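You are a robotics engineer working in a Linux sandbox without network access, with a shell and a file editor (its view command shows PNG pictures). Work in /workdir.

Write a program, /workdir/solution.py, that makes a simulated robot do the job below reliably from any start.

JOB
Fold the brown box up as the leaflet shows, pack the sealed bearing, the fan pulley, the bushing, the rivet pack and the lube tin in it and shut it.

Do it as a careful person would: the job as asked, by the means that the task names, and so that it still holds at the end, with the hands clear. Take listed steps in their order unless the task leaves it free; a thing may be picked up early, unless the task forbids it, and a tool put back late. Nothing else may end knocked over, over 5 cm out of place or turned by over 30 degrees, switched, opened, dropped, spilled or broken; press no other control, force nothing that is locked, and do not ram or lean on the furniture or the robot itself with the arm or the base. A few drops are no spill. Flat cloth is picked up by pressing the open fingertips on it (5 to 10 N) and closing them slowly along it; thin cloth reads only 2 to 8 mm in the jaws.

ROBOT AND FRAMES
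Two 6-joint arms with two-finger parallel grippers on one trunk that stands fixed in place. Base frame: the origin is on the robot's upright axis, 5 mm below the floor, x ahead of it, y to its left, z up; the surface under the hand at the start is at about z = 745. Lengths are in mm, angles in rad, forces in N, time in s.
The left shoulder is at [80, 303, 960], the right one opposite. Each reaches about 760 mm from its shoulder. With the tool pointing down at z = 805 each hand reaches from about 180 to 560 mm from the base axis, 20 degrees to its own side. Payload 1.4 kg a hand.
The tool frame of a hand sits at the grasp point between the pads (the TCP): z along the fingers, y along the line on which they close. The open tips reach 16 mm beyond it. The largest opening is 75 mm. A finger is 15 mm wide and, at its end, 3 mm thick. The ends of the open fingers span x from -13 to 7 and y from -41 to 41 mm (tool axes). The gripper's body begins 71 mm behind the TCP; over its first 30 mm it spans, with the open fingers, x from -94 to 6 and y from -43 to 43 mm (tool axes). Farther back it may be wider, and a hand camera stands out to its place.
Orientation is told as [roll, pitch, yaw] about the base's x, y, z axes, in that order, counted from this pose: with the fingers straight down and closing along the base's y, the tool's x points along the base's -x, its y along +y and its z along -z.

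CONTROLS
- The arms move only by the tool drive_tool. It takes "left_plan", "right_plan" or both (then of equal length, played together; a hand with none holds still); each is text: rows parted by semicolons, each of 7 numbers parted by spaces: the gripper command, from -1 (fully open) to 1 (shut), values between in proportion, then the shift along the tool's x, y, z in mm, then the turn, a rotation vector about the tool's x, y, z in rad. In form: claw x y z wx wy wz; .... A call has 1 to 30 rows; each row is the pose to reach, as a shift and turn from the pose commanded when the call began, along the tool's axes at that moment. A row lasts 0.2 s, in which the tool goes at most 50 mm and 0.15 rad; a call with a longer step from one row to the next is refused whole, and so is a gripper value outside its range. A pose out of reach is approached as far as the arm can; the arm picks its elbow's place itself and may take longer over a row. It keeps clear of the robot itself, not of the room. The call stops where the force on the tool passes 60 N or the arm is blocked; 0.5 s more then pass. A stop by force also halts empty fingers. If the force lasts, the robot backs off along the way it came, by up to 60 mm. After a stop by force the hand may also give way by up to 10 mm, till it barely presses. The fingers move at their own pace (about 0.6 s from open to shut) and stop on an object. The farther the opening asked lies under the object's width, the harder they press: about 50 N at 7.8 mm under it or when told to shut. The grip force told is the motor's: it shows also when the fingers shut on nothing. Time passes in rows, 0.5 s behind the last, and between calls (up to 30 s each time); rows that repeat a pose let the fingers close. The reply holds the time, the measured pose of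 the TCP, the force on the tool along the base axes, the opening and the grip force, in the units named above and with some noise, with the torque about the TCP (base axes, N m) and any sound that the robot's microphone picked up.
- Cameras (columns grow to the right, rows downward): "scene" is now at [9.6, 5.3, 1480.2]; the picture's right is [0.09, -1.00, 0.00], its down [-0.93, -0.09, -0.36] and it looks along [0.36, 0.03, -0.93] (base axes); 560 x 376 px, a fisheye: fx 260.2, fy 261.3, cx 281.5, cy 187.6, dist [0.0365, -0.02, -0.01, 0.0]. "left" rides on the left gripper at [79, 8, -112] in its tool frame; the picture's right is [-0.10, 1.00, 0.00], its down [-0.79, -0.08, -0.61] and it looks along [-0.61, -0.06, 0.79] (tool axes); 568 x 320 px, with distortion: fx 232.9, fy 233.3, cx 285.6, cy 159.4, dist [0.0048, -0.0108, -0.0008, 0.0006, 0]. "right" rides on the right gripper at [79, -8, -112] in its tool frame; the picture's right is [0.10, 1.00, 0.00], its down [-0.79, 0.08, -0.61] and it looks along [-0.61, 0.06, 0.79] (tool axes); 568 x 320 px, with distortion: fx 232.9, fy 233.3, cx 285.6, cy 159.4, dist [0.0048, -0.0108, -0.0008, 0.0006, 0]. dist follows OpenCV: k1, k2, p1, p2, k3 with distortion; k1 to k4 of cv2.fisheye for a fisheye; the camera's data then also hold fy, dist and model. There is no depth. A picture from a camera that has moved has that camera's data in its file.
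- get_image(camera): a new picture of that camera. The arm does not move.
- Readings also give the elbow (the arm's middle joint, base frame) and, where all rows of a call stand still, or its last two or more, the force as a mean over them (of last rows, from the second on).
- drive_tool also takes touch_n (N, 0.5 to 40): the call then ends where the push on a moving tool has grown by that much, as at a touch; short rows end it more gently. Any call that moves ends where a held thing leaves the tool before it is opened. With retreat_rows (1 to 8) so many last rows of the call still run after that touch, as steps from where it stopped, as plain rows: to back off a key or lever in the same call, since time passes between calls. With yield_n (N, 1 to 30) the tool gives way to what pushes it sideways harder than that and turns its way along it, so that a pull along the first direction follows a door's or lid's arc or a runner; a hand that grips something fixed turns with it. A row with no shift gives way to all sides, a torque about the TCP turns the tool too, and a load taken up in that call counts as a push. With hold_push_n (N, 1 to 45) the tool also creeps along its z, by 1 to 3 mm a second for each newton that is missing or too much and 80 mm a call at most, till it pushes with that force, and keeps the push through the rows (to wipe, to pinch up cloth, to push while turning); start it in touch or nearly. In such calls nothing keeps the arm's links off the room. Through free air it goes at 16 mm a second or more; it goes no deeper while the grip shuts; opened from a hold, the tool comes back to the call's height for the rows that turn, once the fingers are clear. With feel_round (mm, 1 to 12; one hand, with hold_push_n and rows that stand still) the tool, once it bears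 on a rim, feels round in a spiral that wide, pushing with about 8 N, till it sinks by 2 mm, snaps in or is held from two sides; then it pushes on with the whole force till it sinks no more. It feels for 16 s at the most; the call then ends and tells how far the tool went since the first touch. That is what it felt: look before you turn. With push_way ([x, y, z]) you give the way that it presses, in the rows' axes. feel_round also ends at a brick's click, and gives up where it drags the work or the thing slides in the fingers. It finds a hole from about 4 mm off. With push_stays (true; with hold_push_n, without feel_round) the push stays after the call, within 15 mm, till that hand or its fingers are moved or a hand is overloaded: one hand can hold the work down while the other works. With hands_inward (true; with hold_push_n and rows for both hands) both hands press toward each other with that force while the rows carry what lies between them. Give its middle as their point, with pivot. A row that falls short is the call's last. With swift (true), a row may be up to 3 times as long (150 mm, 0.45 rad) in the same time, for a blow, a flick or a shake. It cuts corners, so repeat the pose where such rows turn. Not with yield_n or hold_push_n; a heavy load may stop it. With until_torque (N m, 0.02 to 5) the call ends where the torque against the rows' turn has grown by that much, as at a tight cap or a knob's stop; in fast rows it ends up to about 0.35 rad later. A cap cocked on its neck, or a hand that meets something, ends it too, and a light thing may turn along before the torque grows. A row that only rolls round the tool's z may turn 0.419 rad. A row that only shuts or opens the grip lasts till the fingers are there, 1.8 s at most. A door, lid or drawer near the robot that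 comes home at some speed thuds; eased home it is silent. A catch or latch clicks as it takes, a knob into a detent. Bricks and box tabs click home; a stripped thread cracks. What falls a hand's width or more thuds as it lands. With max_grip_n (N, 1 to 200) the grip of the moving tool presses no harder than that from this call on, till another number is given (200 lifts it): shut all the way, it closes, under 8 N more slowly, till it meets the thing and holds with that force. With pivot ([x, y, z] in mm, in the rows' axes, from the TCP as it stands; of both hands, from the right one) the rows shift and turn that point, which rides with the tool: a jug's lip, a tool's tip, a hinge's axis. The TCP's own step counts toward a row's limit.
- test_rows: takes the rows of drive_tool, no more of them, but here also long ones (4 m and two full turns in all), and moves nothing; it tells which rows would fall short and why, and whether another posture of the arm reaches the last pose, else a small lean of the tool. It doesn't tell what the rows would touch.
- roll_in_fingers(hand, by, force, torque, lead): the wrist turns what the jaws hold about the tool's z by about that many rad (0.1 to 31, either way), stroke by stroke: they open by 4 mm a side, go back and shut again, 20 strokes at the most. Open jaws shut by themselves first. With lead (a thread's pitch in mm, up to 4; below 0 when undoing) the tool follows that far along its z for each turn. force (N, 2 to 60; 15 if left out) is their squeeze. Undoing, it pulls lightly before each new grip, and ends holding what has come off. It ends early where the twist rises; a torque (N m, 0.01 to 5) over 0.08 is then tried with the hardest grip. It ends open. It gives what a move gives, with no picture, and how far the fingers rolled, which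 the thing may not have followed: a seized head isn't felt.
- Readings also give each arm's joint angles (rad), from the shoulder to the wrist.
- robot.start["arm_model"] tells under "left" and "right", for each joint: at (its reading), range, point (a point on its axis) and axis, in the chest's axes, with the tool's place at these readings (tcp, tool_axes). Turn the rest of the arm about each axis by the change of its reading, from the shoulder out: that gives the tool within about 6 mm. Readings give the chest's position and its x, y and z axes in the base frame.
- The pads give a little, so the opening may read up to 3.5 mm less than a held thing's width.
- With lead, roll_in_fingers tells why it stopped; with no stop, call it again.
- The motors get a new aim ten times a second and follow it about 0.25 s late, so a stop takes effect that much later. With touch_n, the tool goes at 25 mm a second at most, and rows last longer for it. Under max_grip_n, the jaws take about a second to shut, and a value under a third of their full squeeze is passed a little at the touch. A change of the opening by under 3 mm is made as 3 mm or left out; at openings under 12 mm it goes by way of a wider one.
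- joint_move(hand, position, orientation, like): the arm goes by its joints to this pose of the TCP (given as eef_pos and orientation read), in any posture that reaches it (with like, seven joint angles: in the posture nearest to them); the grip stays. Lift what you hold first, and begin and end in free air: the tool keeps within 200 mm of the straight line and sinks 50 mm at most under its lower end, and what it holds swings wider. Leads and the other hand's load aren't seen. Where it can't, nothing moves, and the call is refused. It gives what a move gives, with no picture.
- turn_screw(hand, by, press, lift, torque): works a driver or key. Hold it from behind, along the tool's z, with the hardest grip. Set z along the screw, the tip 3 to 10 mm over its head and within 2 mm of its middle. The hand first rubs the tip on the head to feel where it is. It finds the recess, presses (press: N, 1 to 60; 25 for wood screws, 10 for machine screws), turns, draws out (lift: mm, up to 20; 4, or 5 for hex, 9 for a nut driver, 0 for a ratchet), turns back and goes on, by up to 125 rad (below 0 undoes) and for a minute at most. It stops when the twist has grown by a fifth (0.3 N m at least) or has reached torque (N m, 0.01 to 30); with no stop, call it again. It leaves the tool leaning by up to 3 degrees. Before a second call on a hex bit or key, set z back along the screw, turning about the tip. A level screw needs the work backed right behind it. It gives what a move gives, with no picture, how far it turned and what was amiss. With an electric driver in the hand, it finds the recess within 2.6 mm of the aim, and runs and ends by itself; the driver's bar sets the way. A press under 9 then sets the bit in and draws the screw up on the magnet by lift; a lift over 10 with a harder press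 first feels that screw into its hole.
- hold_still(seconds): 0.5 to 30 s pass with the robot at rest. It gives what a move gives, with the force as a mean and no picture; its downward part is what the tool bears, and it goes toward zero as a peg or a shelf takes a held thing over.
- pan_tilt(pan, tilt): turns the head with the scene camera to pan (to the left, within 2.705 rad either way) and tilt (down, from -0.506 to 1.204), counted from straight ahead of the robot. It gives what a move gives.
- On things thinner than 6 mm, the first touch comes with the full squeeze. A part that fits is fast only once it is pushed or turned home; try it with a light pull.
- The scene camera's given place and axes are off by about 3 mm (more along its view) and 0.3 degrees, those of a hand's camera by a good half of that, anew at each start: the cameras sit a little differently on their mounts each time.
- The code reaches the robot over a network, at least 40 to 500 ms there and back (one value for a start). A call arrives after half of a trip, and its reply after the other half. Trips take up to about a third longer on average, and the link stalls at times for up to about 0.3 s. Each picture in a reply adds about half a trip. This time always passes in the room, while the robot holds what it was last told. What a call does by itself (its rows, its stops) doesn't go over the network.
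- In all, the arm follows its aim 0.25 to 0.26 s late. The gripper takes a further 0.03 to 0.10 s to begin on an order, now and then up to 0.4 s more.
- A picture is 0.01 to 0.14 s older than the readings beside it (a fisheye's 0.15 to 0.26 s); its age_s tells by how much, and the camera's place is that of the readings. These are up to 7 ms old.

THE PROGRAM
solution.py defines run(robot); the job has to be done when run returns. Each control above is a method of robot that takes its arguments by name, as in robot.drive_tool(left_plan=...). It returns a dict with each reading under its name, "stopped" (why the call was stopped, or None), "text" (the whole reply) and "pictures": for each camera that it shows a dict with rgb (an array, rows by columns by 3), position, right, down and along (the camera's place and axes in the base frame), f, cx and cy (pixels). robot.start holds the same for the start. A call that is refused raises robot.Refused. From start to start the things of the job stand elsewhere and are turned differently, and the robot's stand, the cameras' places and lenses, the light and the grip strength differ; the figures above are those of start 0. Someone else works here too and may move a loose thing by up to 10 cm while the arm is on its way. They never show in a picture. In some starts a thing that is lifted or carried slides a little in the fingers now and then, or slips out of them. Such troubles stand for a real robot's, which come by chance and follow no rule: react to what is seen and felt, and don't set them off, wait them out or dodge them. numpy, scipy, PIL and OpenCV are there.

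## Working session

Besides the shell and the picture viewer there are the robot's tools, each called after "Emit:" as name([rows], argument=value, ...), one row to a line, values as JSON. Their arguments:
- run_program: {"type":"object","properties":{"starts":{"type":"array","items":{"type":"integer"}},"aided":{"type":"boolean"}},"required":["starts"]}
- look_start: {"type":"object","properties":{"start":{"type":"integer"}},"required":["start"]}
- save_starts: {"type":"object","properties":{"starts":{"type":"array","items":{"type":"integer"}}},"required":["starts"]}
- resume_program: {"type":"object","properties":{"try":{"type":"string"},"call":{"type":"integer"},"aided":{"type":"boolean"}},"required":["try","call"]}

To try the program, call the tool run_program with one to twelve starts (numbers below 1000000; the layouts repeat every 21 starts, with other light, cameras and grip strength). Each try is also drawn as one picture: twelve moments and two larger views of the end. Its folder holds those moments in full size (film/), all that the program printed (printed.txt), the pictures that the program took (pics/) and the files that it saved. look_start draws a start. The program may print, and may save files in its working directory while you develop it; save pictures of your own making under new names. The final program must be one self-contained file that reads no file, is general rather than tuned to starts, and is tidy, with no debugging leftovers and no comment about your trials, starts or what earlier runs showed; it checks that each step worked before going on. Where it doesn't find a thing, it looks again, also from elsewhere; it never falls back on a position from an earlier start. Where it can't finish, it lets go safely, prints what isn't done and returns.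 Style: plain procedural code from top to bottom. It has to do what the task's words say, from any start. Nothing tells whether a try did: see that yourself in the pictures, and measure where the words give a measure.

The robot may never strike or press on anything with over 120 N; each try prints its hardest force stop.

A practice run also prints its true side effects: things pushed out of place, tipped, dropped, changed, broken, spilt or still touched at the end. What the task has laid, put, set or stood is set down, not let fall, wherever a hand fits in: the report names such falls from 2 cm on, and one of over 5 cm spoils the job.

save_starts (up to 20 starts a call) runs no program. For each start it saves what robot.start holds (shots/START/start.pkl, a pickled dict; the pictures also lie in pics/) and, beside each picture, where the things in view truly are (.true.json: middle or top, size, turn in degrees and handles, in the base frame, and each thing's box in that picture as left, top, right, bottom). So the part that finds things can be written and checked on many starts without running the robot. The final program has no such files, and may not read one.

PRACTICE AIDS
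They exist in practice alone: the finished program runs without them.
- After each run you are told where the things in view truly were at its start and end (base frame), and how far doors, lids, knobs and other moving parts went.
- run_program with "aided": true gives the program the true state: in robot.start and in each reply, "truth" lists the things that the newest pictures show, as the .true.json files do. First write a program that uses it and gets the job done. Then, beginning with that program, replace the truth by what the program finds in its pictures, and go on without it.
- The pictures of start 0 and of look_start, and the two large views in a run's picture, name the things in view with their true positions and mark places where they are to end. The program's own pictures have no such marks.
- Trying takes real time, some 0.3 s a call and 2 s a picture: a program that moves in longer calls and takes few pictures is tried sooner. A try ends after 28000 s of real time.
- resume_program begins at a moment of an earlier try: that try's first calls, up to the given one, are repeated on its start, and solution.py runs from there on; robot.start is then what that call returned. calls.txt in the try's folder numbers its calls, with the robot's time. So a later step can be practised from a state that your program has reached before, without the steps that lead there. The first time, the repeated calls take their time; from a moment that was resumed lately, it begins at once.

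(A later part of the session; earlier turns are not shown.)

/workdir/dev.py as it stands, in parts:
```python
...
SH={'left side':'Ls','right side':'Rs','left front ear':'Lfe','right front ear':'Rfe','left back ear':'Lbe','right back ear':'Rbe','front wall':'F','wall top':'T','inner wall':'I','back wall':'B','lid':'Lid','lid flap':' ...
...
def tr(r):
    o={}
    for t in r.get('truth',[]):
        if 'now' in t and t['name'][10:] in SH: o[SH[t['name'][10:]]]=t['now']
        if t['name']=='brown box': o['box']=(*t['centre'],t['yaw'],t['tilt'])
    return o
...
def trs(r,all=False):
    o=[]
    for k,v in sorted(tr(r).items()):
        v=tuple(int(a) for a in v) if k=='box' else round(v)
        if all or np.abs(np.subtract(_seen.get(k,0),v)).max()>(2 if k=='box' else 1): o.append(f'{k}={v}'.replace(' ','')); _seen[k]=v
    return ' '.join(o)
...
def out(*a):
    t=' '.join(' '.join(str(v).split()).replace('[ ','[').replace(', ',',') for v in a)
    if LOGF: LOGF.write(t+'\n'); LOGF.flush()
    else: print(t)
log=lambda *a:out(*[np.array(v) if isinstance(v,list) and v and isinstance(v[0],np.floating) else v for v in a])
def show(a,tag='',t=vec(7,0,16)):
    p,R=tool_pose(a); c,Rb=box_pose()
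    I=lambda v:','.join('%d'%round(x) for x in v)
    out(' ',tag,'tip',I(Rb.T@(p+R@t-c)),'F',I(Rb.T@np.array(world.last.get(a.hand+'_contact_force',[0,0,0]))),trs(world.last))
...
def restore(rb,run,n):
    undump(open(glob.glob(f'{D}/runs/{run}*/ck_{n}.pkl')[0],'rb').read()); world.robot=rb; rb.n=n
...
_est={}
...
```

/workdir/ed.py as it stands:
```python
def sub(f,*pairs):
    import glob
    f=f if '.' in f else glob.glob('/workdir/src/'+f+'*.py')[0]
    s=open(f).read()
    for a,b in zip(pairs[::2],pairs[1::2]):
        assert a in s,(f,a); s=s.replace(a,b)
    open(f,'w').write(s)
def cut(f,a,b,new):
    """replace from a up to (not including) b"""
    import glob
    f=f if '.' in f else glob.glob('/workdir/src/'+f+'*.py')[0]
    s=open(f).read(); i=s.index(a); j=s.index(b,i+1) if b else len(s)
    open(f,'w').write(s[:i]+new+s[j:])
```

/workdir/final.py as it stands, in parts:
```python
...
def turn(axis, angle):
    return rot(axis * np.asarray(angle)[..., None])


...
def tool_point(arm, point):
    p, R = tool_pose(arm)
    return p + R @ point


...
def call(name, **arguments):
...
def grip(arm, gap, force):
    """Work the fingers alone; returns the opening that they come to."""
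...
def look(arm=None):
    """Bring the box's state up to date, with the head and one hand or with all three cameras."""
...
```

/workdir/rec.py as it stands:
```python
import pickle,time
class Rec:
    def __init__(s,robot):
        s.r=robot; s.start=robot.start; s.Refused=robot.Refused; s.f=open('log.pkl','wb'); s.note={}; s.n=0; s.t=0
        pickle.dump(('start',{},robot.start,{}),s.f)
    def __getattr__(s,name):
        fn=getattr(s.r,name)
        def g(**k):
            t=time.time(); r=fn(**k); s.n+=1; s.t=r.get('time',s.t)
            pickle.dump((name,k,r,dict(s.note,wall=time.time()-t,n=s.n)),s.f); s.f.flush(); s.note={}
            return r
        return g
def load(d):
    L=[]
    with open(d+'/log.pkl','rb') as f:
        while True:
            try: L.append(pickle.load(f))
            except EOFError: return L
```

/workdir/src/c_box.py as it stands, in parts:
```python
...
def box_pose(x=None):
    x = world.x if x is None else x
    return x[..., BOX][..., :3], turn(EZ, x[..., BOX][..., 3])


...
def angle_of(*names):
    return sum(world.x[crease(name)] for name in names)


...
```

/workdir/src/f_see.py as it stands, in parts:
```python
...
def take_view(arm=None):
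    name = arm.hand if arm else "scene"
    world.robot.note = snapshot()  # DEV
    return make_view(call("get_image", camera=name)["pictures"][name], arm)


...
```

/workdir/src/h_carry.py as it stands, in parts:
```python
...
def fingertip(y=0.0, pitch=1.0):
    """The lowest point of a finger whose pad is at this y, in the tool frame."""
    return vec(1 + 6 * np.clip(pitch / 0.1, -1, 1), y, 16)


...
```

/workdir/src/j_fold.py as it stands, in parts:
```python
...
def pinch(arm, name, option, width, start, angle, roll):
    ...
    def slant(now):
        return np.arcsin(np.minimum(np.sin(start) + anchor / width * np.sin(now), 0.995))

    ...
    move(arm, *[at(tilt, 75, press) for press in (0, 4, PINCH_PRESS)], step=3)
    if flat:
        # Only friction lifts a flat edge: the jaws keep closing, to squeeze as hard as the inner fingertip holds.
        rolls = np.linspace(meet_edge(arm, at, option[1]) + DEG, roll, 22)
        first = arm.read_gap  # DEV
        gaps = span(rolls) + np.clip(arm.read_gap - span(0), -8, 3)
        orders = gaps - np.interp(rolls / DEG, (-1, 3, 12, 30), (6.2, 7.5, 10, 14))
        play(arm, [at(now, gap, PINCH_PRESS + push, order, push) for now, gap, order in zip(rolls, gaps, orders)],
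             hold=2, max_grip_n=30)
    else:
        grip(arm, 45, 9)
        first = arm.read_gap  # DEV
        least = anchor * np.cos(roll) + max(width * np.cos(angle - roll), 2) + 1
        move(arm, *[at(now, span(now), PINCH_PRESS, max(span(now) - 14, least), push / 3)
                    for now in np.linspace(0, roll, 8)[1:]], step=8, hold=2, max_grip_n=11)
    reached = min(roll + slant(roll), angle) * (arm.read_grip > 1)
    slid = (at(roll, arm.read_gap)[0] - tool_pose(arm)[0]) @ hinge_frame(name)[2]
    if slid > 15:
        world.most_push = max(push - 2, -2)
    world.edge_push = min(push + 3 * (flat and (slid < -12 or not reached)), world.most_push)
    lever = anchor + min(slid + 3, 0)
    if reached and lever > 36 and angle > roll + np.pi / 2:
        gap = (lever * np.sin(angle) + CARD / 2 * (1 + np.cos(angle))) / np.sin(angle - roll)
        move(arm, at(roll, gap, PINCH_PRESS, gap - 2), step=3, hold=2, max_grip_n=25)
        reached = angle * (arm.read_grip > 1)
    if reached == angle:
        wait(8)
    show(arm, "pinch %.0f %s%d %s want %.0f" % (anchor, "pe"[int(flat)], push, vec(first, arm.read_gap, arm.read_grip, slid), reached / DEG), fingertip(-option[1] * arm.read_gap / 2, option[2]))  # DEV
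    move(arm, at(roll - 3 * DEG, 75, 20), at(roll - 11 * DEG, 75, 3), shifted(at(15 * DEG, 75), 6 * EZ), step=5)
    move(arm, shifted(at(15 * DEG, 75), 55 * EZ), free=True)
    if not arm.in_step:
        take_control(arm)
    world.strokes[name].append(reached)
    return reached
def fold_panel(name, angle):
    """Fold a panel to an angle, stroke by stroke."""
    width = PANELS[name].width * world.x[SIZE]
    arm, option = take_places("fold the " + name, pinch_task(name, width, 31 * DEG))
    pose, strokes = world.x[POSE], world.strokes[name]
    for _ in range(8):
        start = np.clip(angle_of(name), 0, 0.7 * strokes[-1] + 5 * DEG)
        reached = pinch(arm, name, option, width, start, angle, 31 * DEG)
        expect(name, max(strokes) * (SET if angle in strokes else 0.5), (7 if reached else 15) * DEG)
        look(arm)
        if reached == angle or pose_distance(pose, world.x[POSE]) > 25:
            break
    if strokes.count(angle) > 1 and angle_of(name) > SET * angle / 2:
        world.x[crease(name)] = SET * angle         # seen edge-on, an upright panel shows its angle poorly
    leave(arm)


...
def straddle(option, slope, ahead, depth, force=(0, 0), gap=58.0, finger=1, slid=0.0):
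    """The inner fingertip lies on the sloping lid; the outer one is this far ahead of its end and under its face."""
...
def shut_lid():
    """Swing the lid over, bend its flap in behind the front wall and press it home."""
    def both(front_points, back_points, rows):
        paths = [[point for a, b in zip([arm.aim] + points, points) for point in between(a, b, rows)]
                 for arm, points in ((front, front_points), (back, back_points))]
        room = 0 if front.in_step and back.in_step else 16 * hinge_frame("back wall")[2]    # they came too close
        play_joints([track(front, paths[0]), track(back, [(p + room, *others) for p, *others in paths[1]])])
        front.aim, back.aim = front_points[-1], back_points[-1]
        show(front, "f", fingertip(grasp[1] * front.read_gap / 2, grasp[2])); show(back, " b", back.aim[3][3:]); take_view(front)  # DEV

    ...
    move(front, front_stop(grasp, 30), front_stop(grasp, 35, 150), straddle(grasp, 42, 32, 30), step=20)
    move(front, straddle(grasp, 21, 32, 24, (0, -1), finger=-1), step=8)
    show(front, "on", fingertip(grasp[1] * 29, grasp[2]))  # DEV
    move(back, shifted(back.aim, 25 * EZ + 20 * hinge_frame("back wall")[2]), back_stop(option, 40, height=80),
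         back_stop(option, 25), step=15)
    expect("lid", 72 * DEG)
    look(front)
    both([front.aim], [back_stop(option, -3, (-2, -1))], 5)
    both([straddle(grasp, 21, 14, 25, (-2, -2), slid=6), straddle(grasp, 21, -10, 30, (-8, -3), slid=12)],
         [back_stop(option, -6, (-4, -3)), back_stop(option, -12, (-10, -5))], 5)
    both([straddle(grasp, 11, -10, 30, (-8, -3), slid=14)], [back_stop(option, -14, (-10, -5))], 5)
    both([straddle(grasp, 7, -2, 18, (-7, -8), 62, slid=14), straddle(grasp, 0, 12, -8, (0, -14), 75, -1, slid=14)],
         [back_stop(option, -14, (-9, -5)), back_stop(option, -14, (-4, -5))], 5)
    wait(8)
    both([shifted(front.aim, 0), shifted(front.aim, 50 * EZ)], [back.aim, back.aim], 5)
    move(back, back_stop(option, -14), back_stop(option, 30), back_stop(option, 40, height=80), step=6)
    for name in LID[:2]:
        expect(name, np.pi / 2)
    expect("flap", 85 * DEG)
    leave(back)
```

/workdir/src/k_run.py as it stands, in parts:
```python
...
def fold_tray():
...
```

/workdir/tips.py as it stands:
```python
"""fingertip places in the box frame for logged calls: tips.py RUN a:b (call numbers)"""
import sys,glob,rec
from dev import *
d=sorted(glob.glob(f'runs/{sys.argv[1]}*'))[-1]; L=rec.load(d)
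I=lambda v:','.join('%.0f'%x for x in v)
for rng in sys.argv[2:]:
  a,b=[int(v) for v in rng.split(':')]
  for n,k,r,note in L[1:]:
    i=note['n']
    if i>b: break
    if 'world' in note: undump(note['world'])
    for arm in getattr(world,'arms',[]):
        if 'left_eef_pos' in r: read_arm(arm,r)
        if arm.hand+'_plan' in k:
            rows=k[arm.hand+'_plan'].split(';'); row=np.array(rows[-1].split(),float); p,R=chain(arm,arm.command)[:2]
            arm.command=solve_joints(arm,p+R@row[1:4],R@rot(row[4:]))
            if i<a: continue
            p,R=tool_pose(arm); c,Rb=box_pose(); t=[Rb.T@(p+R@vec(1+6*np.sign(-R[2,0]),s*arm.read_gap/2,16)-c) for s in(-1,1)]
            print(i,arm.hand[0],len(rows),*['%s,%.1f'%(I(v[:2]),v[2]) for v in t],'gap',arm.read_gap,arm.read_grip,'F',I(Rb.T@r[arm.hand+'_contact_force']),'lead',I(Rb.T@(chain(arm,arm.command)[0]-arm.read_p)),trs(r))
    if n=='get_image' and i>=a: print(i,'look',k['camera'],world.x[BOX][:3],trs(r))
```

```bash
cd /workdir && cat > exp.py <<'EOF'
import dev
from dev import *
class Done(Exception): pass
def run(rb):
    old=dev.pinch; n=[0]
    def p(*a):
        if n[0]>=6: raise Done()
        n[0]+=1; return old(*a)
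    dev.pinch=p
    restore(rb,'083_start60',92); dev.LOGF=None
    try: dev.fold_tray()
    except Done: pass
EOF
```

```text
(no output)
```

Emit:
resume_program(try="083_start60", call=92, aided=true)

```text
start 60: the program ran to its end; ended at 313 s after 71 calls; force stops 0; side effects: none; picture: runs/084_start60/film.png
truly, at the start (base frame, mm): brown box middle [380.0, -100.0, 742.0], turned 5.0 degrees; sealed bearing middle [631.0, -260.0, 748.0], turned 115.0 degrees; brown box inside top [380.0, -98.0, 743.0], turned 5.0 degrees; fan pulley middle [410.0, -363.0, 751.0], turned 34.0 degrees; bushing middle [295.0, -346.0, 749.0], turned -121.0 degrees; rivet pack middle [462.0, 314.0, 750.0], turned -128.0 degrees; lube tin middle [443.0, 445.0, 750.0], turned -180.0 degrees; brown box left front ear middle [265.0, -228.0, 742.0], turned to -0.0 degrees (shut 90.0, open 0.0); brown box front wall middle [390.0, -216.0, 742.0], turned to -0.0 degrees (shut 90.0, open 0.0); brown box wall top middle [393.0, -243.0, 742.0], turned to -0.0 degrees (shut 90.0, open 0.0); brown box left lid wing middle [246.0, 119.0, 742.0], turned to 0.0 degrees (shut 90.0, open 0.0); brown box inner wall middle [395.0, -270.0, 742.0], turned to 0.0 degrees (shut 90.0, open 0.0); brown box left back ear middle [246.0, 4.0, 742.0], turned to 0.0 degrees (shut 90.0, open 0.0); brown box lid middle [361.0, 125.0, 742.0], turned to 0.0 degrees (shut 90.0, open 0.0); brown box back wall middle [371.0, 15.0, 742.0], turned to -0.0 degrees (shut 90.0, open 0.0); brown box left side middle [255.0, -111.0, 742.0], turned to 0.0 degrees (shut 90.0, open 0.0)
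truly, at the end (base frame, mm): brown box middle [312.0, -91.0, 742.0], turned 1.0 degrees; sealed bearing middle [631.0, -260.0, 748.0], turned 115.0 degrees; brown box inside top [312.0, -89.0, 743.0], turned 1.0 degrees; bushing middle [295.0, -346.0, 749.0], turned -121.0 degrees; rivet pack middle [462.0, 314.0, 750.0], turned -128.0 degrees; lube tin middle [443.0, 445.0, 750.0], turned -180.0 degrees; brown box right side middle [427.0, -90.0, 762.0], turned to 55.1 degrees (shut 90.0, open 0.0); brown box right front ear middle [428.0, -208.0, 761.0], turned to -0.0 degrees (shut 90.0, open 0.0); brown box right back ear middle [426.0, 25.0, 761.0], turned to 0.0 degrees (shut 90.0, open 0.0); brown box front wall middle [313.0, -207.0, 742.0], turned to 0.1 degrees (shut 90.0, open 0.0); brown box back wall middle [311.0, 25.0, 742.0], turned to -0.0 degrees (shut 90.0, open 0.0); brown box wall top middle [313.0, -234.0, 742.0], turned to -0.0 degrees (shut 90.0, open 0.0); brown box inner wall middle [314.0, -261.0, 742.0], turned to -0.0 degrees (shut 90.0, open 0.0); brown box right lid wing middle [426.0, 139.0, 742.0], turned to 0.0 degrees (shut 90.0, open 0.0); brown box lid flap middle [309.0, 241.0, 742.0], turned to 0.0 degrees (shut 90.0, open 0.0); brown box left side middle [186.0, -92.0, 742.0], turned to 0.1 degrees (shut 90.0, open 0.0)
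truly, parts that move: brown box left front ear turns from 90 (shut) to 0 (open) degrees: -0 at the start, -0 to -0 on the way, 0 at the end; brown box front wall turns from 90 (shut) to 0 (open) degrees: -0 at the start, -0 to 0.2 on the way, 0.1 at the end; brown box wall top turns from 90 (shut) to 0 (open) degrees: -0 at the start, -0 to -0 on the way, -0 at the end; brown box left lid wing turns from 90 (shut) to 0 (open) degrees: 0 at the start, 0 to 0 on the way, 0 at the end; brown box inner wall turns from 90 (shut) to 0 (open) degrees: 0 at the start, 0 to 0 on the way, -0 at the end; brown box left back ear turns from 90 (shut) to 0 (open) degrees: 0 at the start, 0 to 0.1 on the way, 0.1 at the end; brown box lid turns from 90 (shut) to 0 (open) degrees: 0 at the start, -0.1 to 0 on the way, 0 at the end; brown box back wall turns from 90 (shut) to 0 (open) degrees: -0 at the start, -0 to 0.1 on the way, -0 at the end
## 92 fold the right side t0
plan fold the right side r [0.0,-1.0,0.0] [] 0.98
L95 0.93 Rs32(21) @339,-100,3 err1,-5,1,0
 pinch 26 p6 [65.4 56. 9.2 -1.9] want 85 tip 78,2,-2 F 6,1,26 Rs=66 box=(338,-95,742,2,0)
L103 0.91 Rs42(31)
 pinch 31 p6 [68.6 48.8 0.5 2.2] want 0 tip 69,0,-3 F 5,0,27 Rs=89
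L111 0.93 Rs42(47)
tilt -2.2/-2.2/...-2.1/.-2.4 2.2
 pinch 19 e6 [54.1 38.8 0.1 -4.3] want 0 tip 87,5,0 F 6,2,25 Rs=85
L124 0.94 Rs45 @334,-99,2
tilt -2.2/-2.2/...-2.0/..-2.4 1.9
 pinch 19 e9 [53.2 41.4 7.3 1.4] want 48 tip 81,5,-1 F 6,2,25 Rs=75 box=(324,-92,742,1,0)
L138 0.93 @324,-98,1
 pinch 29 p9 [56.6 28.7 0.1 2.2] want 0 tip 69,3,-3 F 5,2,27 Rs=110 box=(320,-92,742,1,0)
L146 0.92 Rs50(55) @317,-96,1
tilt -3.5/-3.5/.-3.9/-3.9 2.3
 pinch 19 e9 [54.3 40.3 0.1 7.8] want 0 tip 74,3,-3 F 6,3,27 Rs=86 box=(309,-90,742,0,0)
L156 0.93 @312,-96,0
## 160 fold the right side t303
plan fold the right side r [0.0,-1.0,0.0] [] 0.98
```

```bash
cd /workdir && cat > /tmp/e.py <<'EOF'
from ed import *
sub('j_fold',"""             hold=2, max_grip_n=30)
    else:
        grip(arm, 45, 9)
""","""             hold=2, max_grip_n=30)
        caught = arm.read_grip > 1
    else:
        caught = grip(arm, 45, 9) > 47 or start > 40 * DEG
""","""min(roll + slant(roll), angle) * (arm.read_grip > 1)""","""min(roll + slant(roll), angle) * caught""",
"""        reached = angle * (arm.read_grip > 1)
""","""        reached = angle
""","""        start = np.clip(angle_of(name), 0, 0.7 * strokes[-1] + 5 * DEG)
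""","""        lifted = strokes[-1] or angle_of(name) > 33 * DEG
        start = np.clip(angle_of(name), 0, (90 if lifted else 5) * DEG)
""")
EOF
PYTHONPATH=. python /tmp/e.py; cat exp_shut.py; for s in 47 51 52 55; do echo == $s; sed -n '/shut the lid/,$p' runs/069_start$s/log.txt | head -24 | cut -c1-140; done
```

```text
from dev import *
def run(rb):
    restore(rb,'038/raised'); rb.n=542
    shut_lid(); call('hold_still',seconds=20); look(); print(trs(world.last,True))
== 47
## 734 shut the lid t1905
plan shut [0. -1. 0.3] [0. -1. -0.4]
L743 0.88 B85(91) Lid68(62) err-3,-5,0,0
 on tip -3,-112,99 F 2,2,-1 B=91 Lid=70
L748 0.94 Lid75(70)
 f tip -3,-109,98 F 3,3,0 
 b tip -3,104,49 F -5,5,2 
 f tip -1,-82,80 F -1,-7,4 Fl=115 Lid=73 box=(425,-109,742,-20,0)
 b tip -6,91,49 F -4,13,8 
 f tip 5,-63,64 F 2,-3,2 Fl=136 Lid=60 box=(422,-132,742,-18,0)
 b tip -4,69,46 F -5,11,5 
 f tip 5,-58,76 F -5,-5,23 B=81 Fl=140 Lbe=89
 b tip -3,77,46 F 1,1,1 
 f tip 11,-90,110 F 0,1,0 B=89 Fl=124 Lid=47 box=(418,-152,742,-19,0)
 b tip -5,78,45 F 0,0,0 
L766 0.92 B38(46) Lid46(39) Fl55(82) @418,-156,-19
## 766 shut the lid t1985
plan shut [0. -1. 0.2] [0. -1. -0.4]
L775 0.77 B85(88) Lid73(68)
 on tip -3,-111,98 F 3,2,1 Fl=82 Lid=70 Rw=92
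L780 0.76 Lid70 @412,-154,-20
 f tip 6,-107,97 F 2,2,0 
 b tip -2,101,50 F -5,5,2 
 f tip 5,-56,83 F 1,-4,5 Fl=139 Lid=50 box=(406,-185,742,-12,0)
== 51
## 789 shut the lid t1904
plan shut [0. -1. 0.5] [-20. -1. -0.4]
L798 0.84 B85(91) Lid65(62) @446,-107,-23 err0,0,0,-2
 on tip -5,-110,97 F 2,1,1 B=91 Lid=70 box=(446,-107,748,-21,0)
L803 0.87 Lid75(70)
 f tip -11,-107,97 F 1,1,-2 Lid=68 box=(441,-120,748,-20,0)
 b tip 0,94,48 F -5,3,1 
CUT row 10 (row 10: the arm would meet the other arm; short by 17.0 mm and 0.052 rad)
 f tip -1,-84,80 F 0,-8,4 Fl=121 box=(440,-130,748,-16,0)
 b tip -6,84,46 F -5,10,2 
 f tip -1,-87,42 F 0,-9,3 Lbe=90 Lid=83
 b tip -8,85,45 F -1,11,8 
 f tip -4,-89,44 F -1,-1,11 B=88 Fl=85 Lid=95 box=(440,-122,748,-16,0)
 b tip -34,95,28 F 0,1,1 
 f tip 0,-101,99 F 0,0,-2 
 b tip -28,93,34 F -3,1,0 
L824 0.96 B89 Lid92(95) Fl55(85) @444,-115,-16 err4,8,0,0
## 824 end t1980
== 52
## 843 shut the lid t2235
plan shut [0. -1. 0.3] [0. -1. -0.4]
L848 0.89 @475,-166,-2
L852 0.92 B90 Lid65
 on tip -4,-109,100 F 0,0,2 B=91 Lid=69
L857 0.90 Lid68
 f tip -5,-109,100 F -1,0,2 
 b tip -1,101,48 F -5,6,1 
 f tip -2,-64,81 F 0,-5,3 Fl=124
 b tip 0,99,48 F -3,15,7 
 f tip -2,-69,54 F 0,-4,2 Lbe=98 Lid=78
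 b tip 0,99,48 F -2,16,7 
 f tip -5,-79,46 F 0,0,10 B=88 Fl=88 Lbe=92 Lid=91
 b tip -1,101,48 F -4,12,9 
 f tip 0,-109,109 F 0,0,-1 B=91 Lbe=96 box=(474,-169,749,-2,0)
 b tip -1,94,45 F -2,10,7 
L875 0.91 Lid93 Fl77(86)
## 875 end t2314
== 55
## 698 shut the lid t1608
plan shut [0. -1. 0.3] [-20. -1.6 -0.4]
L707 0.90 B82(90) Lid68(60) @421,-121,-22 err-2,-2,0,0
 on tip -4,-111,100 F 2,2,1 B=90 Lid=71 box=(423,-119,747,-22,0)
L712 0.82 Lid78(70)
 f tip 0,-108,100 F -3,-1,1 Lid=68 box=(418,-134,747,-19,0)
 b tip -5,93,46 F -4,2,1 
 f tip 1,-84,81 F 0,-7,5 Fl=120 Lid=70 box=(415,-142,747,-18,0)
 b tip -5,83,45 F -3,11,5 
 f tip 1,-90,51 F 0,-7,4 Lid=81
 b tip -6,80,45 F -3,10,5 
 f tip 0,-100,51 F -1,0,9 Fl=87 Lid=93 box=(413,-145,747,-18,0)
 b tip -3,82,47 F -1,1,-1 
 f tip 3,-106,110 F -1,0,-2 B=87 box=(411,-149,747,-17,0)
 b tip -6,83,43 F 1,0,0 
L730 0.93 B88 Lid92 Fl55(87) @413,-143,-17
## 730 end t1678
```

```bash
cd /workdir && cat > /tmp/e.py <<'EOF'
from ed import *
sub('j_fold',"""straddle(grasp, 21, -10, 30, (-8, -3), slid=12)],""","""straddle(grasp, 21, -10, 30, (-8, -6), slid=12)],""",
"""    both([straddle(grasp, 11, -10, 30, (-8, -3), slid=14)]""","""    both([straddle(grasp, 11, -10, 28, (-8, -7), 66, slid=14)]""",
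"""(-7, -8), 62, slid=14)""","""(-7, -10), 70, slid=14)""")
EOF
PYTHONPATH=. python /tmp/e.py; cat > exp.py <<'EOF'
import dev,os
from dev import *
def resume(rb,what,run='069'):
    s=os.getcwd().split('start')[-1].split('_')[0]
    n=[int(l.split()[1]) for l in open(f'{D}/runs/{run}_start{s}/log.txt') if l.startswith('##') and what in l][0]
    restore(rb,f'{run}_start{s}',n); dev.LOGF=None
def run(rb):
    resume(rb,'shut the lid')
    shut_lid(); call('hold_still',seconds=20); look(); print(trs(world.last,True))
EOF
cp exp.py exp_shut.py
```

```text
(no output)
```

Emit:
resume_program(try="069_start47", call=734, aided=true)

```text
start 47: the program ran to its end; ended at 2013 s after 36 calls; force stops 0; side effects: none; picture: runs/085_start47/film.png
truly, at the start (base frame, mm): brown box middle [488.0, -5.0, 742.0], turned 25.0 degrees; sealed bearing middle [440.0, -351.0, 749.0], turned 67.0 degrees; brown box inside top [488.0, -3.0, 744.0], turned 25.0 degrees; bushing middle [417.0, -261.0, 749.0], turned 170.0 degrees; rivet pack middle [348.0, 424.0, 752.0], turned -70.0 degrees; lube tin middle [521.0, 423.0, 750.0], turned -58.0 degrees; brown box left side middle [375.0, -58.0, 742.0], turned to 0.0 degrees (shut 90.0, open 0.0); brown box left front ear middle [424.0, -164.0, 742.0], turned to -0.0 degrees (shut 90.0, open 0.0); brown box left back ear middle [326.0, 47.0, 742.0], turned to 0.0 degrees (shut 90.0, open 0.0); brown box lid flap middle [348.0, 297.0, 742.0], turned to 0.0 degrees (shut 90.0, open 0.0); brown box front wall middle [537.0, -109.0, 742.0], turned to -0.0 degrees (shut 90.0, open 0.0); brown box wall top middle [549.0, -134.0, 742.0], turned to -0.0 degrees (shut 90.0, open 0.0); brown box inner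 wall middle [560.0, -159.0, 742.0], turned to 0.0 degrees (shut 90.0, open 0.0); brown box back wall middle [439.0, 100.0, 742.0], turned to -0.0 degrees (shut 90.0, open 0.0); brown box left lid wing middle [286.0, 154.0, 742.0], turned to 0.0 degrees (shut 90.0, open 0.0); brown box right lid wing middle [496.0, 252.0, 742.0], turned to 0.0 degrees (shut 90.0, open 0.0)
truly, at the end (base frame, mm): brown box middle [425.0, -122.0, 742.0], turned -19.0 degrees; sealed bearing middle [456.0, -175.0, 752.0], turned 40.0 degrees; brown box inside top [426.0, -120.0, 744.0], turned -19.0 degrees; fan pulley middle [479.0, -100.0, 755.0], turned 33.0 degrees; bushing middle [427.0, -118.0, 752.0], turned -15.0 degrees; rivet pack middle [364.0, -132.0, 755.0], turned 138.0 degrees; lube tin middle [401.0, -66.0, 753.0], turned -25.0 degrees; brown box wall top middle [397.0, -206.0, 791.0], turned to 80.8 degrees (shut 90.0, open 0.0); brown box front wall middle [396.0, -209.0, 766.0], turned to 89.5 degrees (shut 90.0, open 0.0); brown box inner wall middle [398.0, -202.0, 768.0], turned to 98.2 degrees (shut 90.0, open 0.0); brown box left side middle [329.0, -89.0, 766.0], turned to 90.2 degrees (shut 90.0, open 0.0); brown box left lid wing middle [366.0, 5.0, 867.0], turned to 91.9 degrees (shut 90.0, open 0.0); brown box lid flap middle [457.0, -29.0, 957.0], turned to 70.3 degrees (shut 90.0, open 0.0); brown box left back ear middle [383.0, -14.0, 766.0], turned to 90.2 degrees (shut 90.0, open 0.0); brown box right side middle [522.0, -155.0, 766.0], turned to 88.7 degrees (shut 90.0, open 0.0); brown box lid middle [464.0, -8.0, 865.0], turned to 43.8 degrees (shut 90.0, open 0.0)
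truly, parts that move: brown box left side turns from 90 (shut) to 0 (open) degrees: 0 at the start, 0 to 138.3 on the way, 90.2 at the end; brown box left front ear turns from 90 (shut) to 0 (open) degrees: -0 at the start, -7.8 to 135.4 on the way, 89.6 at the end; brown box left back ear turns from 90 (shut) to 0 (open) degrees: 0 at the start, -7.8 to 157.1 on the way, 90.2 at the end; brown box lid flap turns from 90 (shut) to 0 (open) degrees: 0 at the start, 0 to 122.4 on the way, 70.3 at the end; brown box front wall turns from 90 (shut) to 0 (open) degrees: -0 at the start, -0.1 to 92.5 on the way, 89.5 at the end; brown box wall top turns from 90 (shut) to 0 (open) degrees: -0 at the start, -0.2 to 95.6 on the way, 80.8 at the end; brown box inner wall turns from 90 (shut) to 0 (open) degrees: 0 at the start, 0 to 109.8 on the way, 98.2 at the end; brown box back wall turns from 90 (shut) to 0 (open) degrees: -0 at the start, -1.1 to 90.6 on the way, 48.5 at the end
plan shut [0. -1. 0.3] [0. -1. -0.4]
L739 0.90 Ls89 Rs89 Lfe90 Rfe90 Lbe94 Rbe91 F90 T82 I98 B34 Lid15(8) Fl53(56) Lw92 Rw90(95) @426,-103,-23 err-3,-5,0,-1
L743 0.90 Lbe94 B85(91) Lid69(64)
 on tip -4,-112,98 F 1,2,0 B=91 F=90 Fl=56 Lbe=92 Lid=71 Ls=90 Lw=92 Rw=95 T=81 box=(429,-98,742,-22,0)
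L748 0.96 Lid75(70)
 f tip -3,-110,99 F 2,3,-1 
 b tip -2,104,49 F -5,4,3 
 f tip -2,-83,75 F 0,-7,3 Fl=114 Lid=74 box=(426,-111,742,-21,0)
 b tip -2,90,50 F -5,12,6 
 f tip -1,-84,51 F 0,-9,7 Fl=122 I=98 Lid=76 Rs=89 box=(424,-118,742,-20,0)
 b tip -3,82,49 F -4,13,6 
 f tip -1,-82,73 F -3,-9,22 B=85 Fl=116 Lbe=89
 b tip -3,87,45 F 0,3,2 
 f tip 2,-101,108 F 1,0,-2 B=90 Fl=75 Lid=62 box=(425,-122,742,-19,0)
 b tip -7,80,41 F 4,1,1 
L766 0.85 B45(48) Lid48(44) Fl10(70) @427,-119,-19 err2,3,0,0
F=90 Fl=70 I=98 Lbe=90 Lid=44 Ls=90 Lw=92 Rs=89 T=81 box=(425,-122,742,-19,0)
```

```bash
cd /workdir; cat mont.py; ls runs/085_start47/pics | grep png | tr '\n' ' '; sed -n 1,60p src/c_box.py
```

```text
import sys,cv2,glob,numpy as np
d=sys.argv[1]
if not d.startswith('runs'): d=sorted(glob.glob(f'runs/{d}*'))[-1]
sel=sys.argv[2:]; fs=sorted(glob.glob(d+'/pics/*.png'),key=lambda f:int(f.split('/')[-1].split('_')[0]))
if sel and ':' in sel[0]:
    a=[int(v) if v else None for v in sel[0].split(':')]
    fs=[f for f in fs if len(sel)<2 or sel[1] in f.split('/')[-1]][slice(*a)]
elif sel: fs=[f for f in fs if str(int(f.split('/')[-1].split('_')[0])) in sel]
ims=[]
for f in fs:
    im=cv2.imread(f)
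    im=cv2.resize(im[70:250,120:440],(568,320),interpolation=cv2.INTER_CUBIC) if 'scene' in f else im[::-1,::-1].copy()
    cv2.putText(im,f.split('/')[-1][:-4],(4,16),0,.5,(0,255,255),1); ims.append(im)
n=3 if len(ims)>4 else 2
while len(ims)%n: ims.append(ims[0]*0)
cv2.imwrite('v/a.png',np.vstack([np.hstack(ims[i:i+n]) for i in range(0,len(ims),n)]))
800_right.png 804_scene.png 805_left.png 808_scene.png 809_left.png 813_scene.png 814_right.png 816_right.png 818_right.png 820_right.png 822_right.png 825_right.png 830_scene.png 831_left.png 832_right.png 834_scene.png 835_left.png 836_right.png # ---------------------------------------------------------------- box model

CARD = 3.0


def panel(name, parent, hinge, outward, outline):
    outline = np.c_[outline, np.zeros(len(outline))]
    if cross(outline, np.roll(outline, -1, 0))[:, 2].sum() < 0:
        outline = outline[::-1]
    hinge = vec(*hinge, 0)
    return SimpleNamespace(name=name, parent=parent, hinge=hinge, outward=outward, outline=outline,
                           axis=cross(outward, EZ), width=((outline - hinge) @ outward).max())


def blank_panels():
    """The panels of the flat blank, each after the one that it hangs on."""
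    def whole(*half):
        return list(half) + [(-x, y) for x, y in half[::-1]]

    panels = [
        panel("floor", None, (0, 0), EY, whole((101.5, -91.5), (101.5, 91.5))),
        panel("front wall", "floor", (0, -91.5), -EY, whole((103, -91.5), (103, -139.5))),
        panel("wall top", "front wall", (0, -139.5), -EY, whole((99.5, -139.5), (99.5, -146.4))),
        panel("inner wall", "wall top", (0, -146.4), -EY, whole((99.5, -146.4), (98, -192.7))),
        panel("back wall", "floor", (0, 91.5), EY, whole((101, 91.5), (101, 139.6))),
        panel("lid", "back wall", (0, 139.6), EY, whole((96.5, 139.6), (96.5, 312.6))),
        panel("flap", "lid", (0, 312.6), EY, whole((90.5, 312.6), (79, 352.5)))]
    for side, sign in (("left", -1), ("right", 1)):
        for name, parent, hinge, outward, outline in (
                ("side", "floor", (101.5, 0), EX,
                 [(101.5, -88.2), (149.6, -88.2), (149.6, 88.2), (101.5, 88.2)]),
                ("front ear", side + " side", (127, -88.2), -EY,
                 [(105.5, -88.2), (105.5, -146), (139, -146), (148.7, -127), (148.7, -88.2)]),
                ("back ear", side + " side", (126, 88.2), EY,
                 [(104.5, 88.2), (104.5, 144), (138, 144), (147.3, 125), (147.3, 88.2)]),
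                ("wing", "lid", (96.5, 240), EX,
                 [(96.5, 145), (108, 151), (121, 163), (135.5, 190), (135.5, 292), (96.5, 307)])):
            panels.append(panel(side + " " + name, parent, vec(*hinge) * [sign, 1],
                                outward * [sign, 1, 1], np.array(outline) * [sign, 1]))
    for index, item in enumerate(panels):
        item.index = index
    return {item.name: item for item in panels}


PANELS = blank_panels()
WALLS = ["left side", "right side", "front wall"]
FRONT = ["front wall", "wall top", "inner wall"]
FRONT_EARS = ["left front ear", "right front ear"]
LID = ["back wall", "lid", "flap", "left wing", "right wing"]

# The estimated state: both arms' calibration, the head camera's error, and the box's pose,
# its size against the drawing and its crease angles.
HEAD, BOX, SIZE, CREASES = slice(60, 66), slice(66, 70), 70, slice(71, 71 + len(PANELS))
POSE = [66, 67, 69]             # the box's x, y and yaw


def crease(name):
    """Where a panel's angle is kept in the state."""
    return CREASES.start + PANELS[name].index
```

```bash
cd /workdir && python mont.py 085 816 818 820 822
```

```text
(no output)
```

View /workdir/v/a.png

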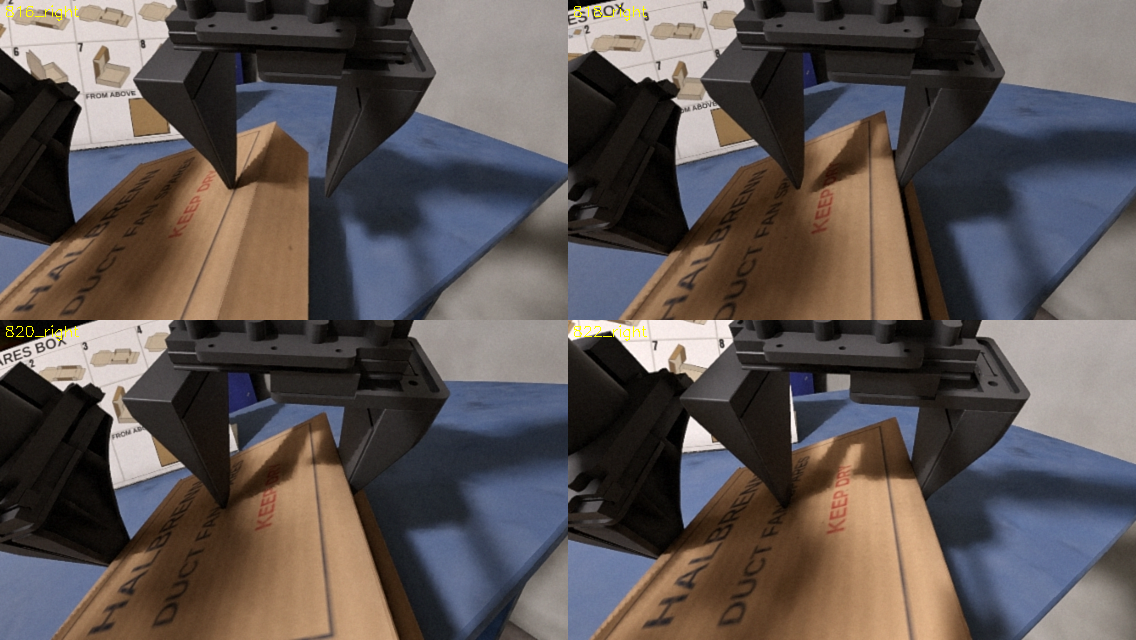

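```bash
cd /workdir && export OMP_NUM_THREADS=1; python tips.py 085 749:762 | cut -c1-150; python - <<'EOF'
import rec,glob
from dev import *
for d,a in (('085',749),('069_start51',804),('069_start52',858),('069_start55',713),('069_start47',749)):
  print(d)
  for n,k,r,note in rec.load(glob.glob(f'runs/{d}*')[0])[1:]:
    if a<note['n']<=a+9 and n!='get_image':
        t={x['name']:x for x in r['truth']}; b=t['brown box']; R=turn(EZ,b['yaw']*DEG)
        print(' ',note['n'],{SH[n[10:]]:(x['now'],*((x['centre']-np.array(b['centre']))@R).round().astype(int).tolist()) for n,x in t.items() if n[10:] in('back wall','lid','lid flap')})
EOF
```

```text
749 l 5 -3,102,26.0 -3,102,26.0 gap 0.0 0.1 F -5,4,3 lead -4,-19,-11 B=91 Fl=56 Lbe=92 Lid=70 Ls=90 Lw=92 box=(429,-98,742,-22,0)
749 r 5 -2,-109,98.8 -2,-51,101.5 gap 58.0 0.1 F 2,3,-1 lead 1,-2,3 
750 look right [ 428.2 -103.3  742.3] 
751 l 10 -6,87,26.2 -6,87,26.2 gap 0.0 0.1 F -5,12,6 lead -15,-62,-17 Fl=114 Lid=74 box=(426,-111,742,-21,0)
751 r 10 -2,-83,74.9 -1,-26,85.8 gap 58.7 3.8 F 0,-7,3 lead 0,41,8 
752 look right [ 428.2 -103.3  742.3] F=90 I=98 Rs=89 T=81
753 l 5 -7,79,25.6 -7,79,25.6 gap 0.0 0.1 F -4,13,6 lead -14,-68,-12 Fl=122 Lid=76 box=(424,-118,742,-20,0)
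753 r 5 -1,-84,51.4 -1,-20,69.7 gap 67.0 4.1 F 0,-9,7 lead -3,31,3 
754 look right [ 428.2 -103.3  742.3] 
755 l 10 -6,84,21.1 -6,84,21.1 gap 0.0 0.0 F -0,3,2 lead -14,-9,-20 B=85 Fl=116 Lbe=89
755 r 10 -1,-82,72.5 -1,-7,74.8 gap 75.2 0.6 F -3,-9,22 lead -24,-51,-50 
756 look right [ 428.2 -103.3  742.3] 
758 l 10 -10,78,17.2 -10,78,17.2 gap 0.0 0.1 F 4,1,1 lead -7,-16,-0 B=90 Fl=75 Lid=62 box=(425,-122,742,-19,0)
758 r 10 2,-101,108.1 1,-26,100.9 gap 74.9 0.0 F 1,0,-2 lead 3,-3,13 
759 look right [ 428.2 -103.3  742.3] Fl=73
760 l 19 -3,139,76.7 -3,139,76.7 gap 0.0 0.0 F -0,-1,-1 lead 7,1,24 
761 l 14 -396,297,198.7 -396,297,198.7 gap 0.0 0.1 F 2,-1,1 lead -9,-1,-1 Fl=70
762 r 5 7,-103,178.2 7,-28,171.6 gap 74.9 0.1 F 0,1,-1 lead 2,-8,13 B=75 Lid=58
085
  751 {'B': (90.6, 0, 91, 24), 'Fl': (113.9, 0, -73, 75), 'Lid': (74.0, 0, 8, 71)}
  753 {'B': (90.6, 1, 91, 24), 'Fl': (122.4, 0, -71, 69), 'Lid': (76.4, 1, 7, 68)}
  755 {'B': (85.2, 1, 94, 24), 'Fl': (116.4, 0, -65, 87), 'Lid': (74.9, 0, 14, 78)}
  757 {'B': (85.2, 0, 94, 24), 'Fl': (116.4, 0, -65, 87), 'Lid': (74.9, 0, 15, 78)}
  758 {'B': (90.5, 0, 92, 24), 'Fl': (74.7, 1, -76, 113), 'Lid': (62.1, 0, 15, 88)}
069_start51
  806 {'B': (90.6, 0, 91, 25), 'Fl': (120.5, -1, -67, 90), 'Lid': (68.8, -1, 10, 79)}
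  807 {'B': (90.6, 0, 91, 25), 'Fl': (121.4, -1, -67, 90), 'Lid': (68.8, -1, 10, 79)}
  809 {'B': (89.6, 1, 92, 25), 'Fl': (119.9, 0, -72, 52), 'Lid': (83.2, 0, 6, 59)}
  811 {'B': (87.5, -1, 92, 25), 'Lid': (94.7, 0, 7, 45), 'Fl': (85.3, 0, -80, 22)}
  813 {'B': (87.5, -1, 92, 25), 'Lid': (94.7, 0, 7, 45), 'Fl': (85.0, 0, -80, 22)}
069_start52
  860 {'B': (90.6, 0, 91, 24), 'Fl': (124.5, -1, -66, 91), 'Lid': (68.4, 0, 10, 79)}
  862 {'B': (90.8, 0, 91, 24), 'Fl': (122.9, -1, -71, 63), 'Lid': (77.9, 0, 6, 65)}
  864 {'B': (87.8, 0, 92, 24), 'Fl': (88.2, 0, -81, 31), 'Lid': (91.4, 0, 7, 49)}
  866 {'B': (90.2, 0, 92, 24), 'Lid': (92.0, 0, 5, 45), 'Fl': (88.3, 0, -81, 22)}
  867 {'B': (90.7, 0, 91, 24), 'Lid': (91.3, 0, 4, 45), 'Fl': (89.1, 0, -82, 22)}
069_start55
  715 {'B': (90.5, 0, 91, 24), 'Fl': (119.6, 1, -68, 86), 'Lid': (70.1, 0, 9, 77)}
  717 {'B': (90.5, 1, 92, 24), 'Fl': (119.4, 0, -72, 56), 'Lid': (80.6, 0, 5, 61)}
  719 {'B': (89.3, 0, 91, 24), 'Lid': (92.9, 0, 5, 45), 'Fl': (87.3, 1, -82, 22)}
  721 {'B': (89.5, -1, 92, 24), 'Lid': (92.7, 0, 6, 45), 'Fl': (87.4, 0, -81, 22)}
  722 {'B': (87.4, 1, 93, 24), 'Lid': (92.8, 0, 7, 48), 'Fl': (86.9, -1, -80, 28)}
069_start47
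  751 {'B': (90.6, 0, 91, 24), 'Fl': (115.2, 0, -72, 78), 'Lid': (72.8, 0, 8, 73)}
  753 {'B': (90.6, 0, 91, 24), 'Lid': (59.6, 0, 16, 91), 'Fl': (135.8, 0, -54, 115)}
  755 {'B': (81.2, 0, 96, 24), 'Lid': (61.3, 0, 30, 100), 'Fl': (139.9, 0, -34, 134)}
  757 {'B': (81.0, 0, 96, 24), 'Lid': (61.3, 1, 31, 101), 'Fl': (139.9, 0, -34, 134)}
  758 {'Lid': (46.8, 0, 31, 109), 'Fl': (123.7, 0, -34, 150), 'B': (88.7, 0, 92, 24)}
```

```bash
cd /workdir && cat >> dev.py <<'EOF'
def lid_state(front,back,option=None):
    t={x['name']:x for x in world.last.get('truth',[])}
    if 'brown box' not in t: return
    b=t['brown box']; R=turn(EZ,b['yaw']*DEG); c=np.array(b['centre']); I=lambda v:','.join('%.0f'%x for x in v)
    c=c+_est.get('e',np.zeros(3))[:3]
    f=sorted([((tool_point(front,vec(7,s*front.read_gap/2,16))-c)@R)[1:].tolist() for s in(-1,1)])
    out('  f',*map(I,f),'F',I((world.last[front.hand+'_contact_force']@R)[1:]),'| b',I(((tool_point(back,vec(-6,0,-4))-c)@R)),'F',I((world.last[back.hand+'_contact_force']@R)[1:]),'| slid %.0f'%((box_pose()[0]-c)@R)[1],*['%s%.0f'%(k,v) for k,v in sorted(tr(world.last).items()) if k in('B','Lid','Fl')])
EOF
cat > /tmp/e.py <<'EOF'
from ed import *
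sub('j_fold',"""        show(front, "f", fingertip(grasp[1] * front.read_gap / 2, grasp[2])); show(back, " b", back.aim[3][3:]); take_view(front)  # DEV""","""        lid_state(front, back)  # DEV""")
EOF
PYTHONPATH=. python /tmp/e.py; cat > exp.py <<'EOF'
import dev,os
from dev import *
def resume(rb,what,run='069'):
    s=os.getcwd().split('start')[-1].split('_')[0]
    n=[int(l.split()[1]) for l in open(f'{D}/runs/{run}_start{s}/log.txt') if l.startswith('##') and what in l][0]
    restore(rb,f'{run}_start{s}',n); dev.LOGF=None
FINE=2
def run(rb):
    resume(rb,'shut the lid')
    old=dev.send_commands; n=[0]
    def fine(arms,commands,**k):
        n[0]+=len(arms)==2
        if len(arms)<2 or n[0]<3: return old(arms,commands,**k)
        for i in range(0,len(commands),FINE): old(arms,commands[i:i+FINE],**k); lid_state(*arms)
    if FINE: dev.send_commands=fine
    shut_lid(); call('hold_still',seconds=20); look(); print(trs(world.last,True))
EOF
```

```text
(no output)
```

Emit:
resume_program(try="069_start47", call=734, aided=true)

```text
start 47: the program ran to its end; ended at 2019 s after 41 calls; force stops 0; side effects: none; picture: runs/086_start47/film.png
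truly, at the start (base frame, mm): brown box middle [488.0, -5.0, 742.0], turned 25.0 degrees; sealed bearing middle [440.0, -351.0, 749.0], turned 67.0 degrees; brown box inside top [488.0, -3.0, 744.0], turned 25.0 degrees; bushing middle [417.0, -261.0, 749.0], turned 170.0 degrees; rivet pack middle [348.0, 424.0, 752.0], turned -70.0 degrees; lube tin middle [521.0, 423.0, 750.0], turned -58.0 degrees; brown box left side middle [375.0, -58.0, 742.0], turned to 0.0 degrees (shut 90.0, open 0.0); brown box left front ear middle [424.0, -164.0, 742.0], turned to -0.0 degrees (shut 90.0, open 0.0); brown box left back ear middle [326.0, 47.0, 742.0], turned to 0.0 degrees (shut 90.0, open 0.0); brown box lid flap middle [348.0, 297.0, 742.0], turned to 0.0 degrees (shut 90.0, open 0.0); brown box front wall middle [537.0, -109.0, 742.0], turned to -0.0 degrees (shut 90.0, open 0.0); brown box wall top middle [549.0, -134.0, 742.0], turned to -0.0 degrees (shut 90.0, open 0.0); brown box inner wall middle [560.0, -159.0, 742.0], turned to 0.0 degrees (shut 90.0, open 0.0); brown box back wall middle [439.0, 100.0, 742.0], turned to -0.0 degrees (shut 90.0, open 0.0); brown box left lid wing middle [286.0, 154.0, 742.0], turned to 0.0 degrees (shut 90.0, open 0.0); brown box right lid wing middle [496.0, 252.0, 742.0], turned to 0.0 degrees (shut 90.0, open 0.0)
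truly, at the end (base frame, mm): brown box middle [425.0, -118.0, 742.0], turned -20.0 degrees; sealed bearing middle [455.0, -172.0, 752.0], turned 39.0 degrees; brown box inside top [426.0, -117.0, 744.0], turned -20.0 degrees; fan pulley middle [479.0, -97.0, 755.0], turned 32.0 degrees; bushing middle [426.0, -115.0, 752.0], turned -15.0 degrees; rivet pack middle [364.0, -127.0, 755.0], turned 137.0 degrees; lube tin middle [401.0, -63.0, 753.0], turned -26.0 degrees; brown box wall top middle [395.0, -202.0, 791.0], turned to 80.8 degrees (shut 90.0, open 0.0); brown box front wall middle [394.0, -205.0, 766.0], turned to 89.5 degrees (shut 90.0, open 0.0); brown box inner wall middle [397.0, -198.0, 768.0], turned to 98.2 degrees (shut 90.0, open 0.0); brown box left side middle [329.0, -84.0, 766.0], turned to 90.2 degrees (shut 90.0, open 0.0); brown box lid flap middle [447.0, -55.0, 960.0], turned to 37.9 degrees (shut 90.0, open 0.0); brown box left lid wing middle [362.0, -8.0, 862.0], turned to 92.0 degrees (shut 90.0, open 0.0); brown box lid middle [459.0, -22.0, 864.0], turned to 52.7 degrees (shut 90.0, open 0.0); brown box left back ear middle [384.0, -10.0, 766.0], turned to 90.1 degrees (shut 90.0, open 0.0); brown box right side middle [521.0, -152.0, 766.0], turned to 89.0 degrees (shut 90.0, open 0.0)
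truly, parts that move: brown box left side turns from 90 (shut) to 0 (open) degrees: 0 at the start, 0 to 90.2 on the way, 90.2 at the end; brown box left front ear turns from 90 (shut) to 0 (open) degrees: -0 at the start, -0 to -0 on the way, -0 at the end; brown box left back ear turns from 90 (shut) to 0 (open) degrees: 0 at the start, 0 to 92.3 on the way, 90.1 at the end; brown box lid flap turns from 90 (shut) to 0 (open) degrees: 0 at the start, 0 to 57 on the way, 37.9 at the end; brown box front wall turns from 90 (shut) to 0 (open) degrees: -0 at the start, -0 to 89.5 on the way, 89.5 at the end; brown box wall top turns from 90 (shut) to 0 (open) degrees: -0 at the start, -0 to 80.8 on the way, 80.8 at the end; brown box inner wall turns from 90 (shut) to 0 (open) degrees: 0 at the start, 0 to 98.2 on the way, 98.2 at the end; brown box back wall turns from 90 (shut) to 0 (open) degrees: -0 at the start, -0 to 90.6 on the way, 50.7 at the end
plan shut [0. -1. 0.3] [0. -1. -0.4]
L739 0.89 Ls89 Rs89 Lfe90 Rfe90 Lbe94 Rbe91 F90 T82 I98 B34 Lid15(8) Fl53(56) Lw92 Rw90(95) @426,-103,-23 err-3,-5,0,-1
L743 0.90 Lbe94 B85(91) Lid68(62)
 on tip -3,-112,98 F 2,2,1 B=91 F=90 Fl=56 Lbe=92 Lid=70 Ls=90 Lw=92 Rw=95 T=81 box=(429,-98,742,-22,0)
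L748 0.96 Lid75(70)
f -106,98 -48,102 F 0,-2 | b -1,105,47 F 6,1 | slid 0 B91 Fl56 Lid70
f -75,72 -17,82 F -8,3 | b -1,103,47 F 12,8 | slid 14 B91 Fl57 Lid81
f -76,62 -15,74 F -7,4 | b -2,103,47 F 11,7 | slid 15 B91 Fl50 Lid85
f -76,57 -11,71 F -8,8 | b -3,104,47 F 14,6 | slid 16 B91 Fl34 Lid86
f -76,55 -12,71 F -9,11 | b -3,104,47 F 14,7 | slid 16 B91 Fl27 Lid87
f -76,55 -12,71 F -9,11 | b -3,104,47 F 14,7 | slid 16 B91 Fl27 Lid87
f -75,54 -11,67 F -9,10 | b -2,104,47 F 13,11 | slid 16 B91 Fl26 Lid87
f -75,54 -7,65 F -9,10 | b -2,104,47 F 13,7 | slid 16 B91 Fl24 Lid87
f -75,54 -7,61 F -6,10 | b -2,104,47 F 10,7 | slid 16 B91 Fl23 Lid87
f -76,53 -4,54 F -2,9 | b -2,104,47 F 8,8 | slid 16 B91 Fl21 Lid87
f -76,55 -1,51 F -1,12 | b -2,104,47 F 4,6 | slid 18 B91 Fl19 Lid87
f -76,55 -1,51 F -1,12 | b -2,104,47 F 4,6 | slid 18 B91 Fl19 Lid87
f -78,57 -3,52 F 3,5 | b -2,104,43 F 4,3 | slid 19 B91 Fl19 Lid87
f -77,58 -2,53 F 1,1 | b -3,104,43 F 4,3 | slid 20 B91 Fl23 Lid87
f -83,68 -8,61 F 0,-2 | b -3,104,42 F 4,4 | slid 20 B91 Fl34 Lid83
f -85,88 -11,80 F -0,-2 | b -3,104,42 F 3,3 | slid 20 B91 Fl35 Lid75
f -86,107 -11,100 F 1,-1 | b -3,104,42 F 4,4 | slid 20 B91 Fl35 Lid68
f -86,107 -11,100 F 1,-1 | b -3,104,42 F 4,4 | slid 20 B91 Fl35 Lid68
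L771 0.91 B35(51) Lid67(53) Fl48(38) @424,-124,-19
F=90 Fl=38 I=98 Lbe=90 Lid=53 Ls=90 Lw=92 Rs=89 T=81 box=(425,-118,742,-20,0)
```

```bash
cd /workdir && sed -i 's/n\[0\]<3/n[0]!=2/; s/^FINE=2/FINE=1/' exp.py
```

```text
(no output)
```

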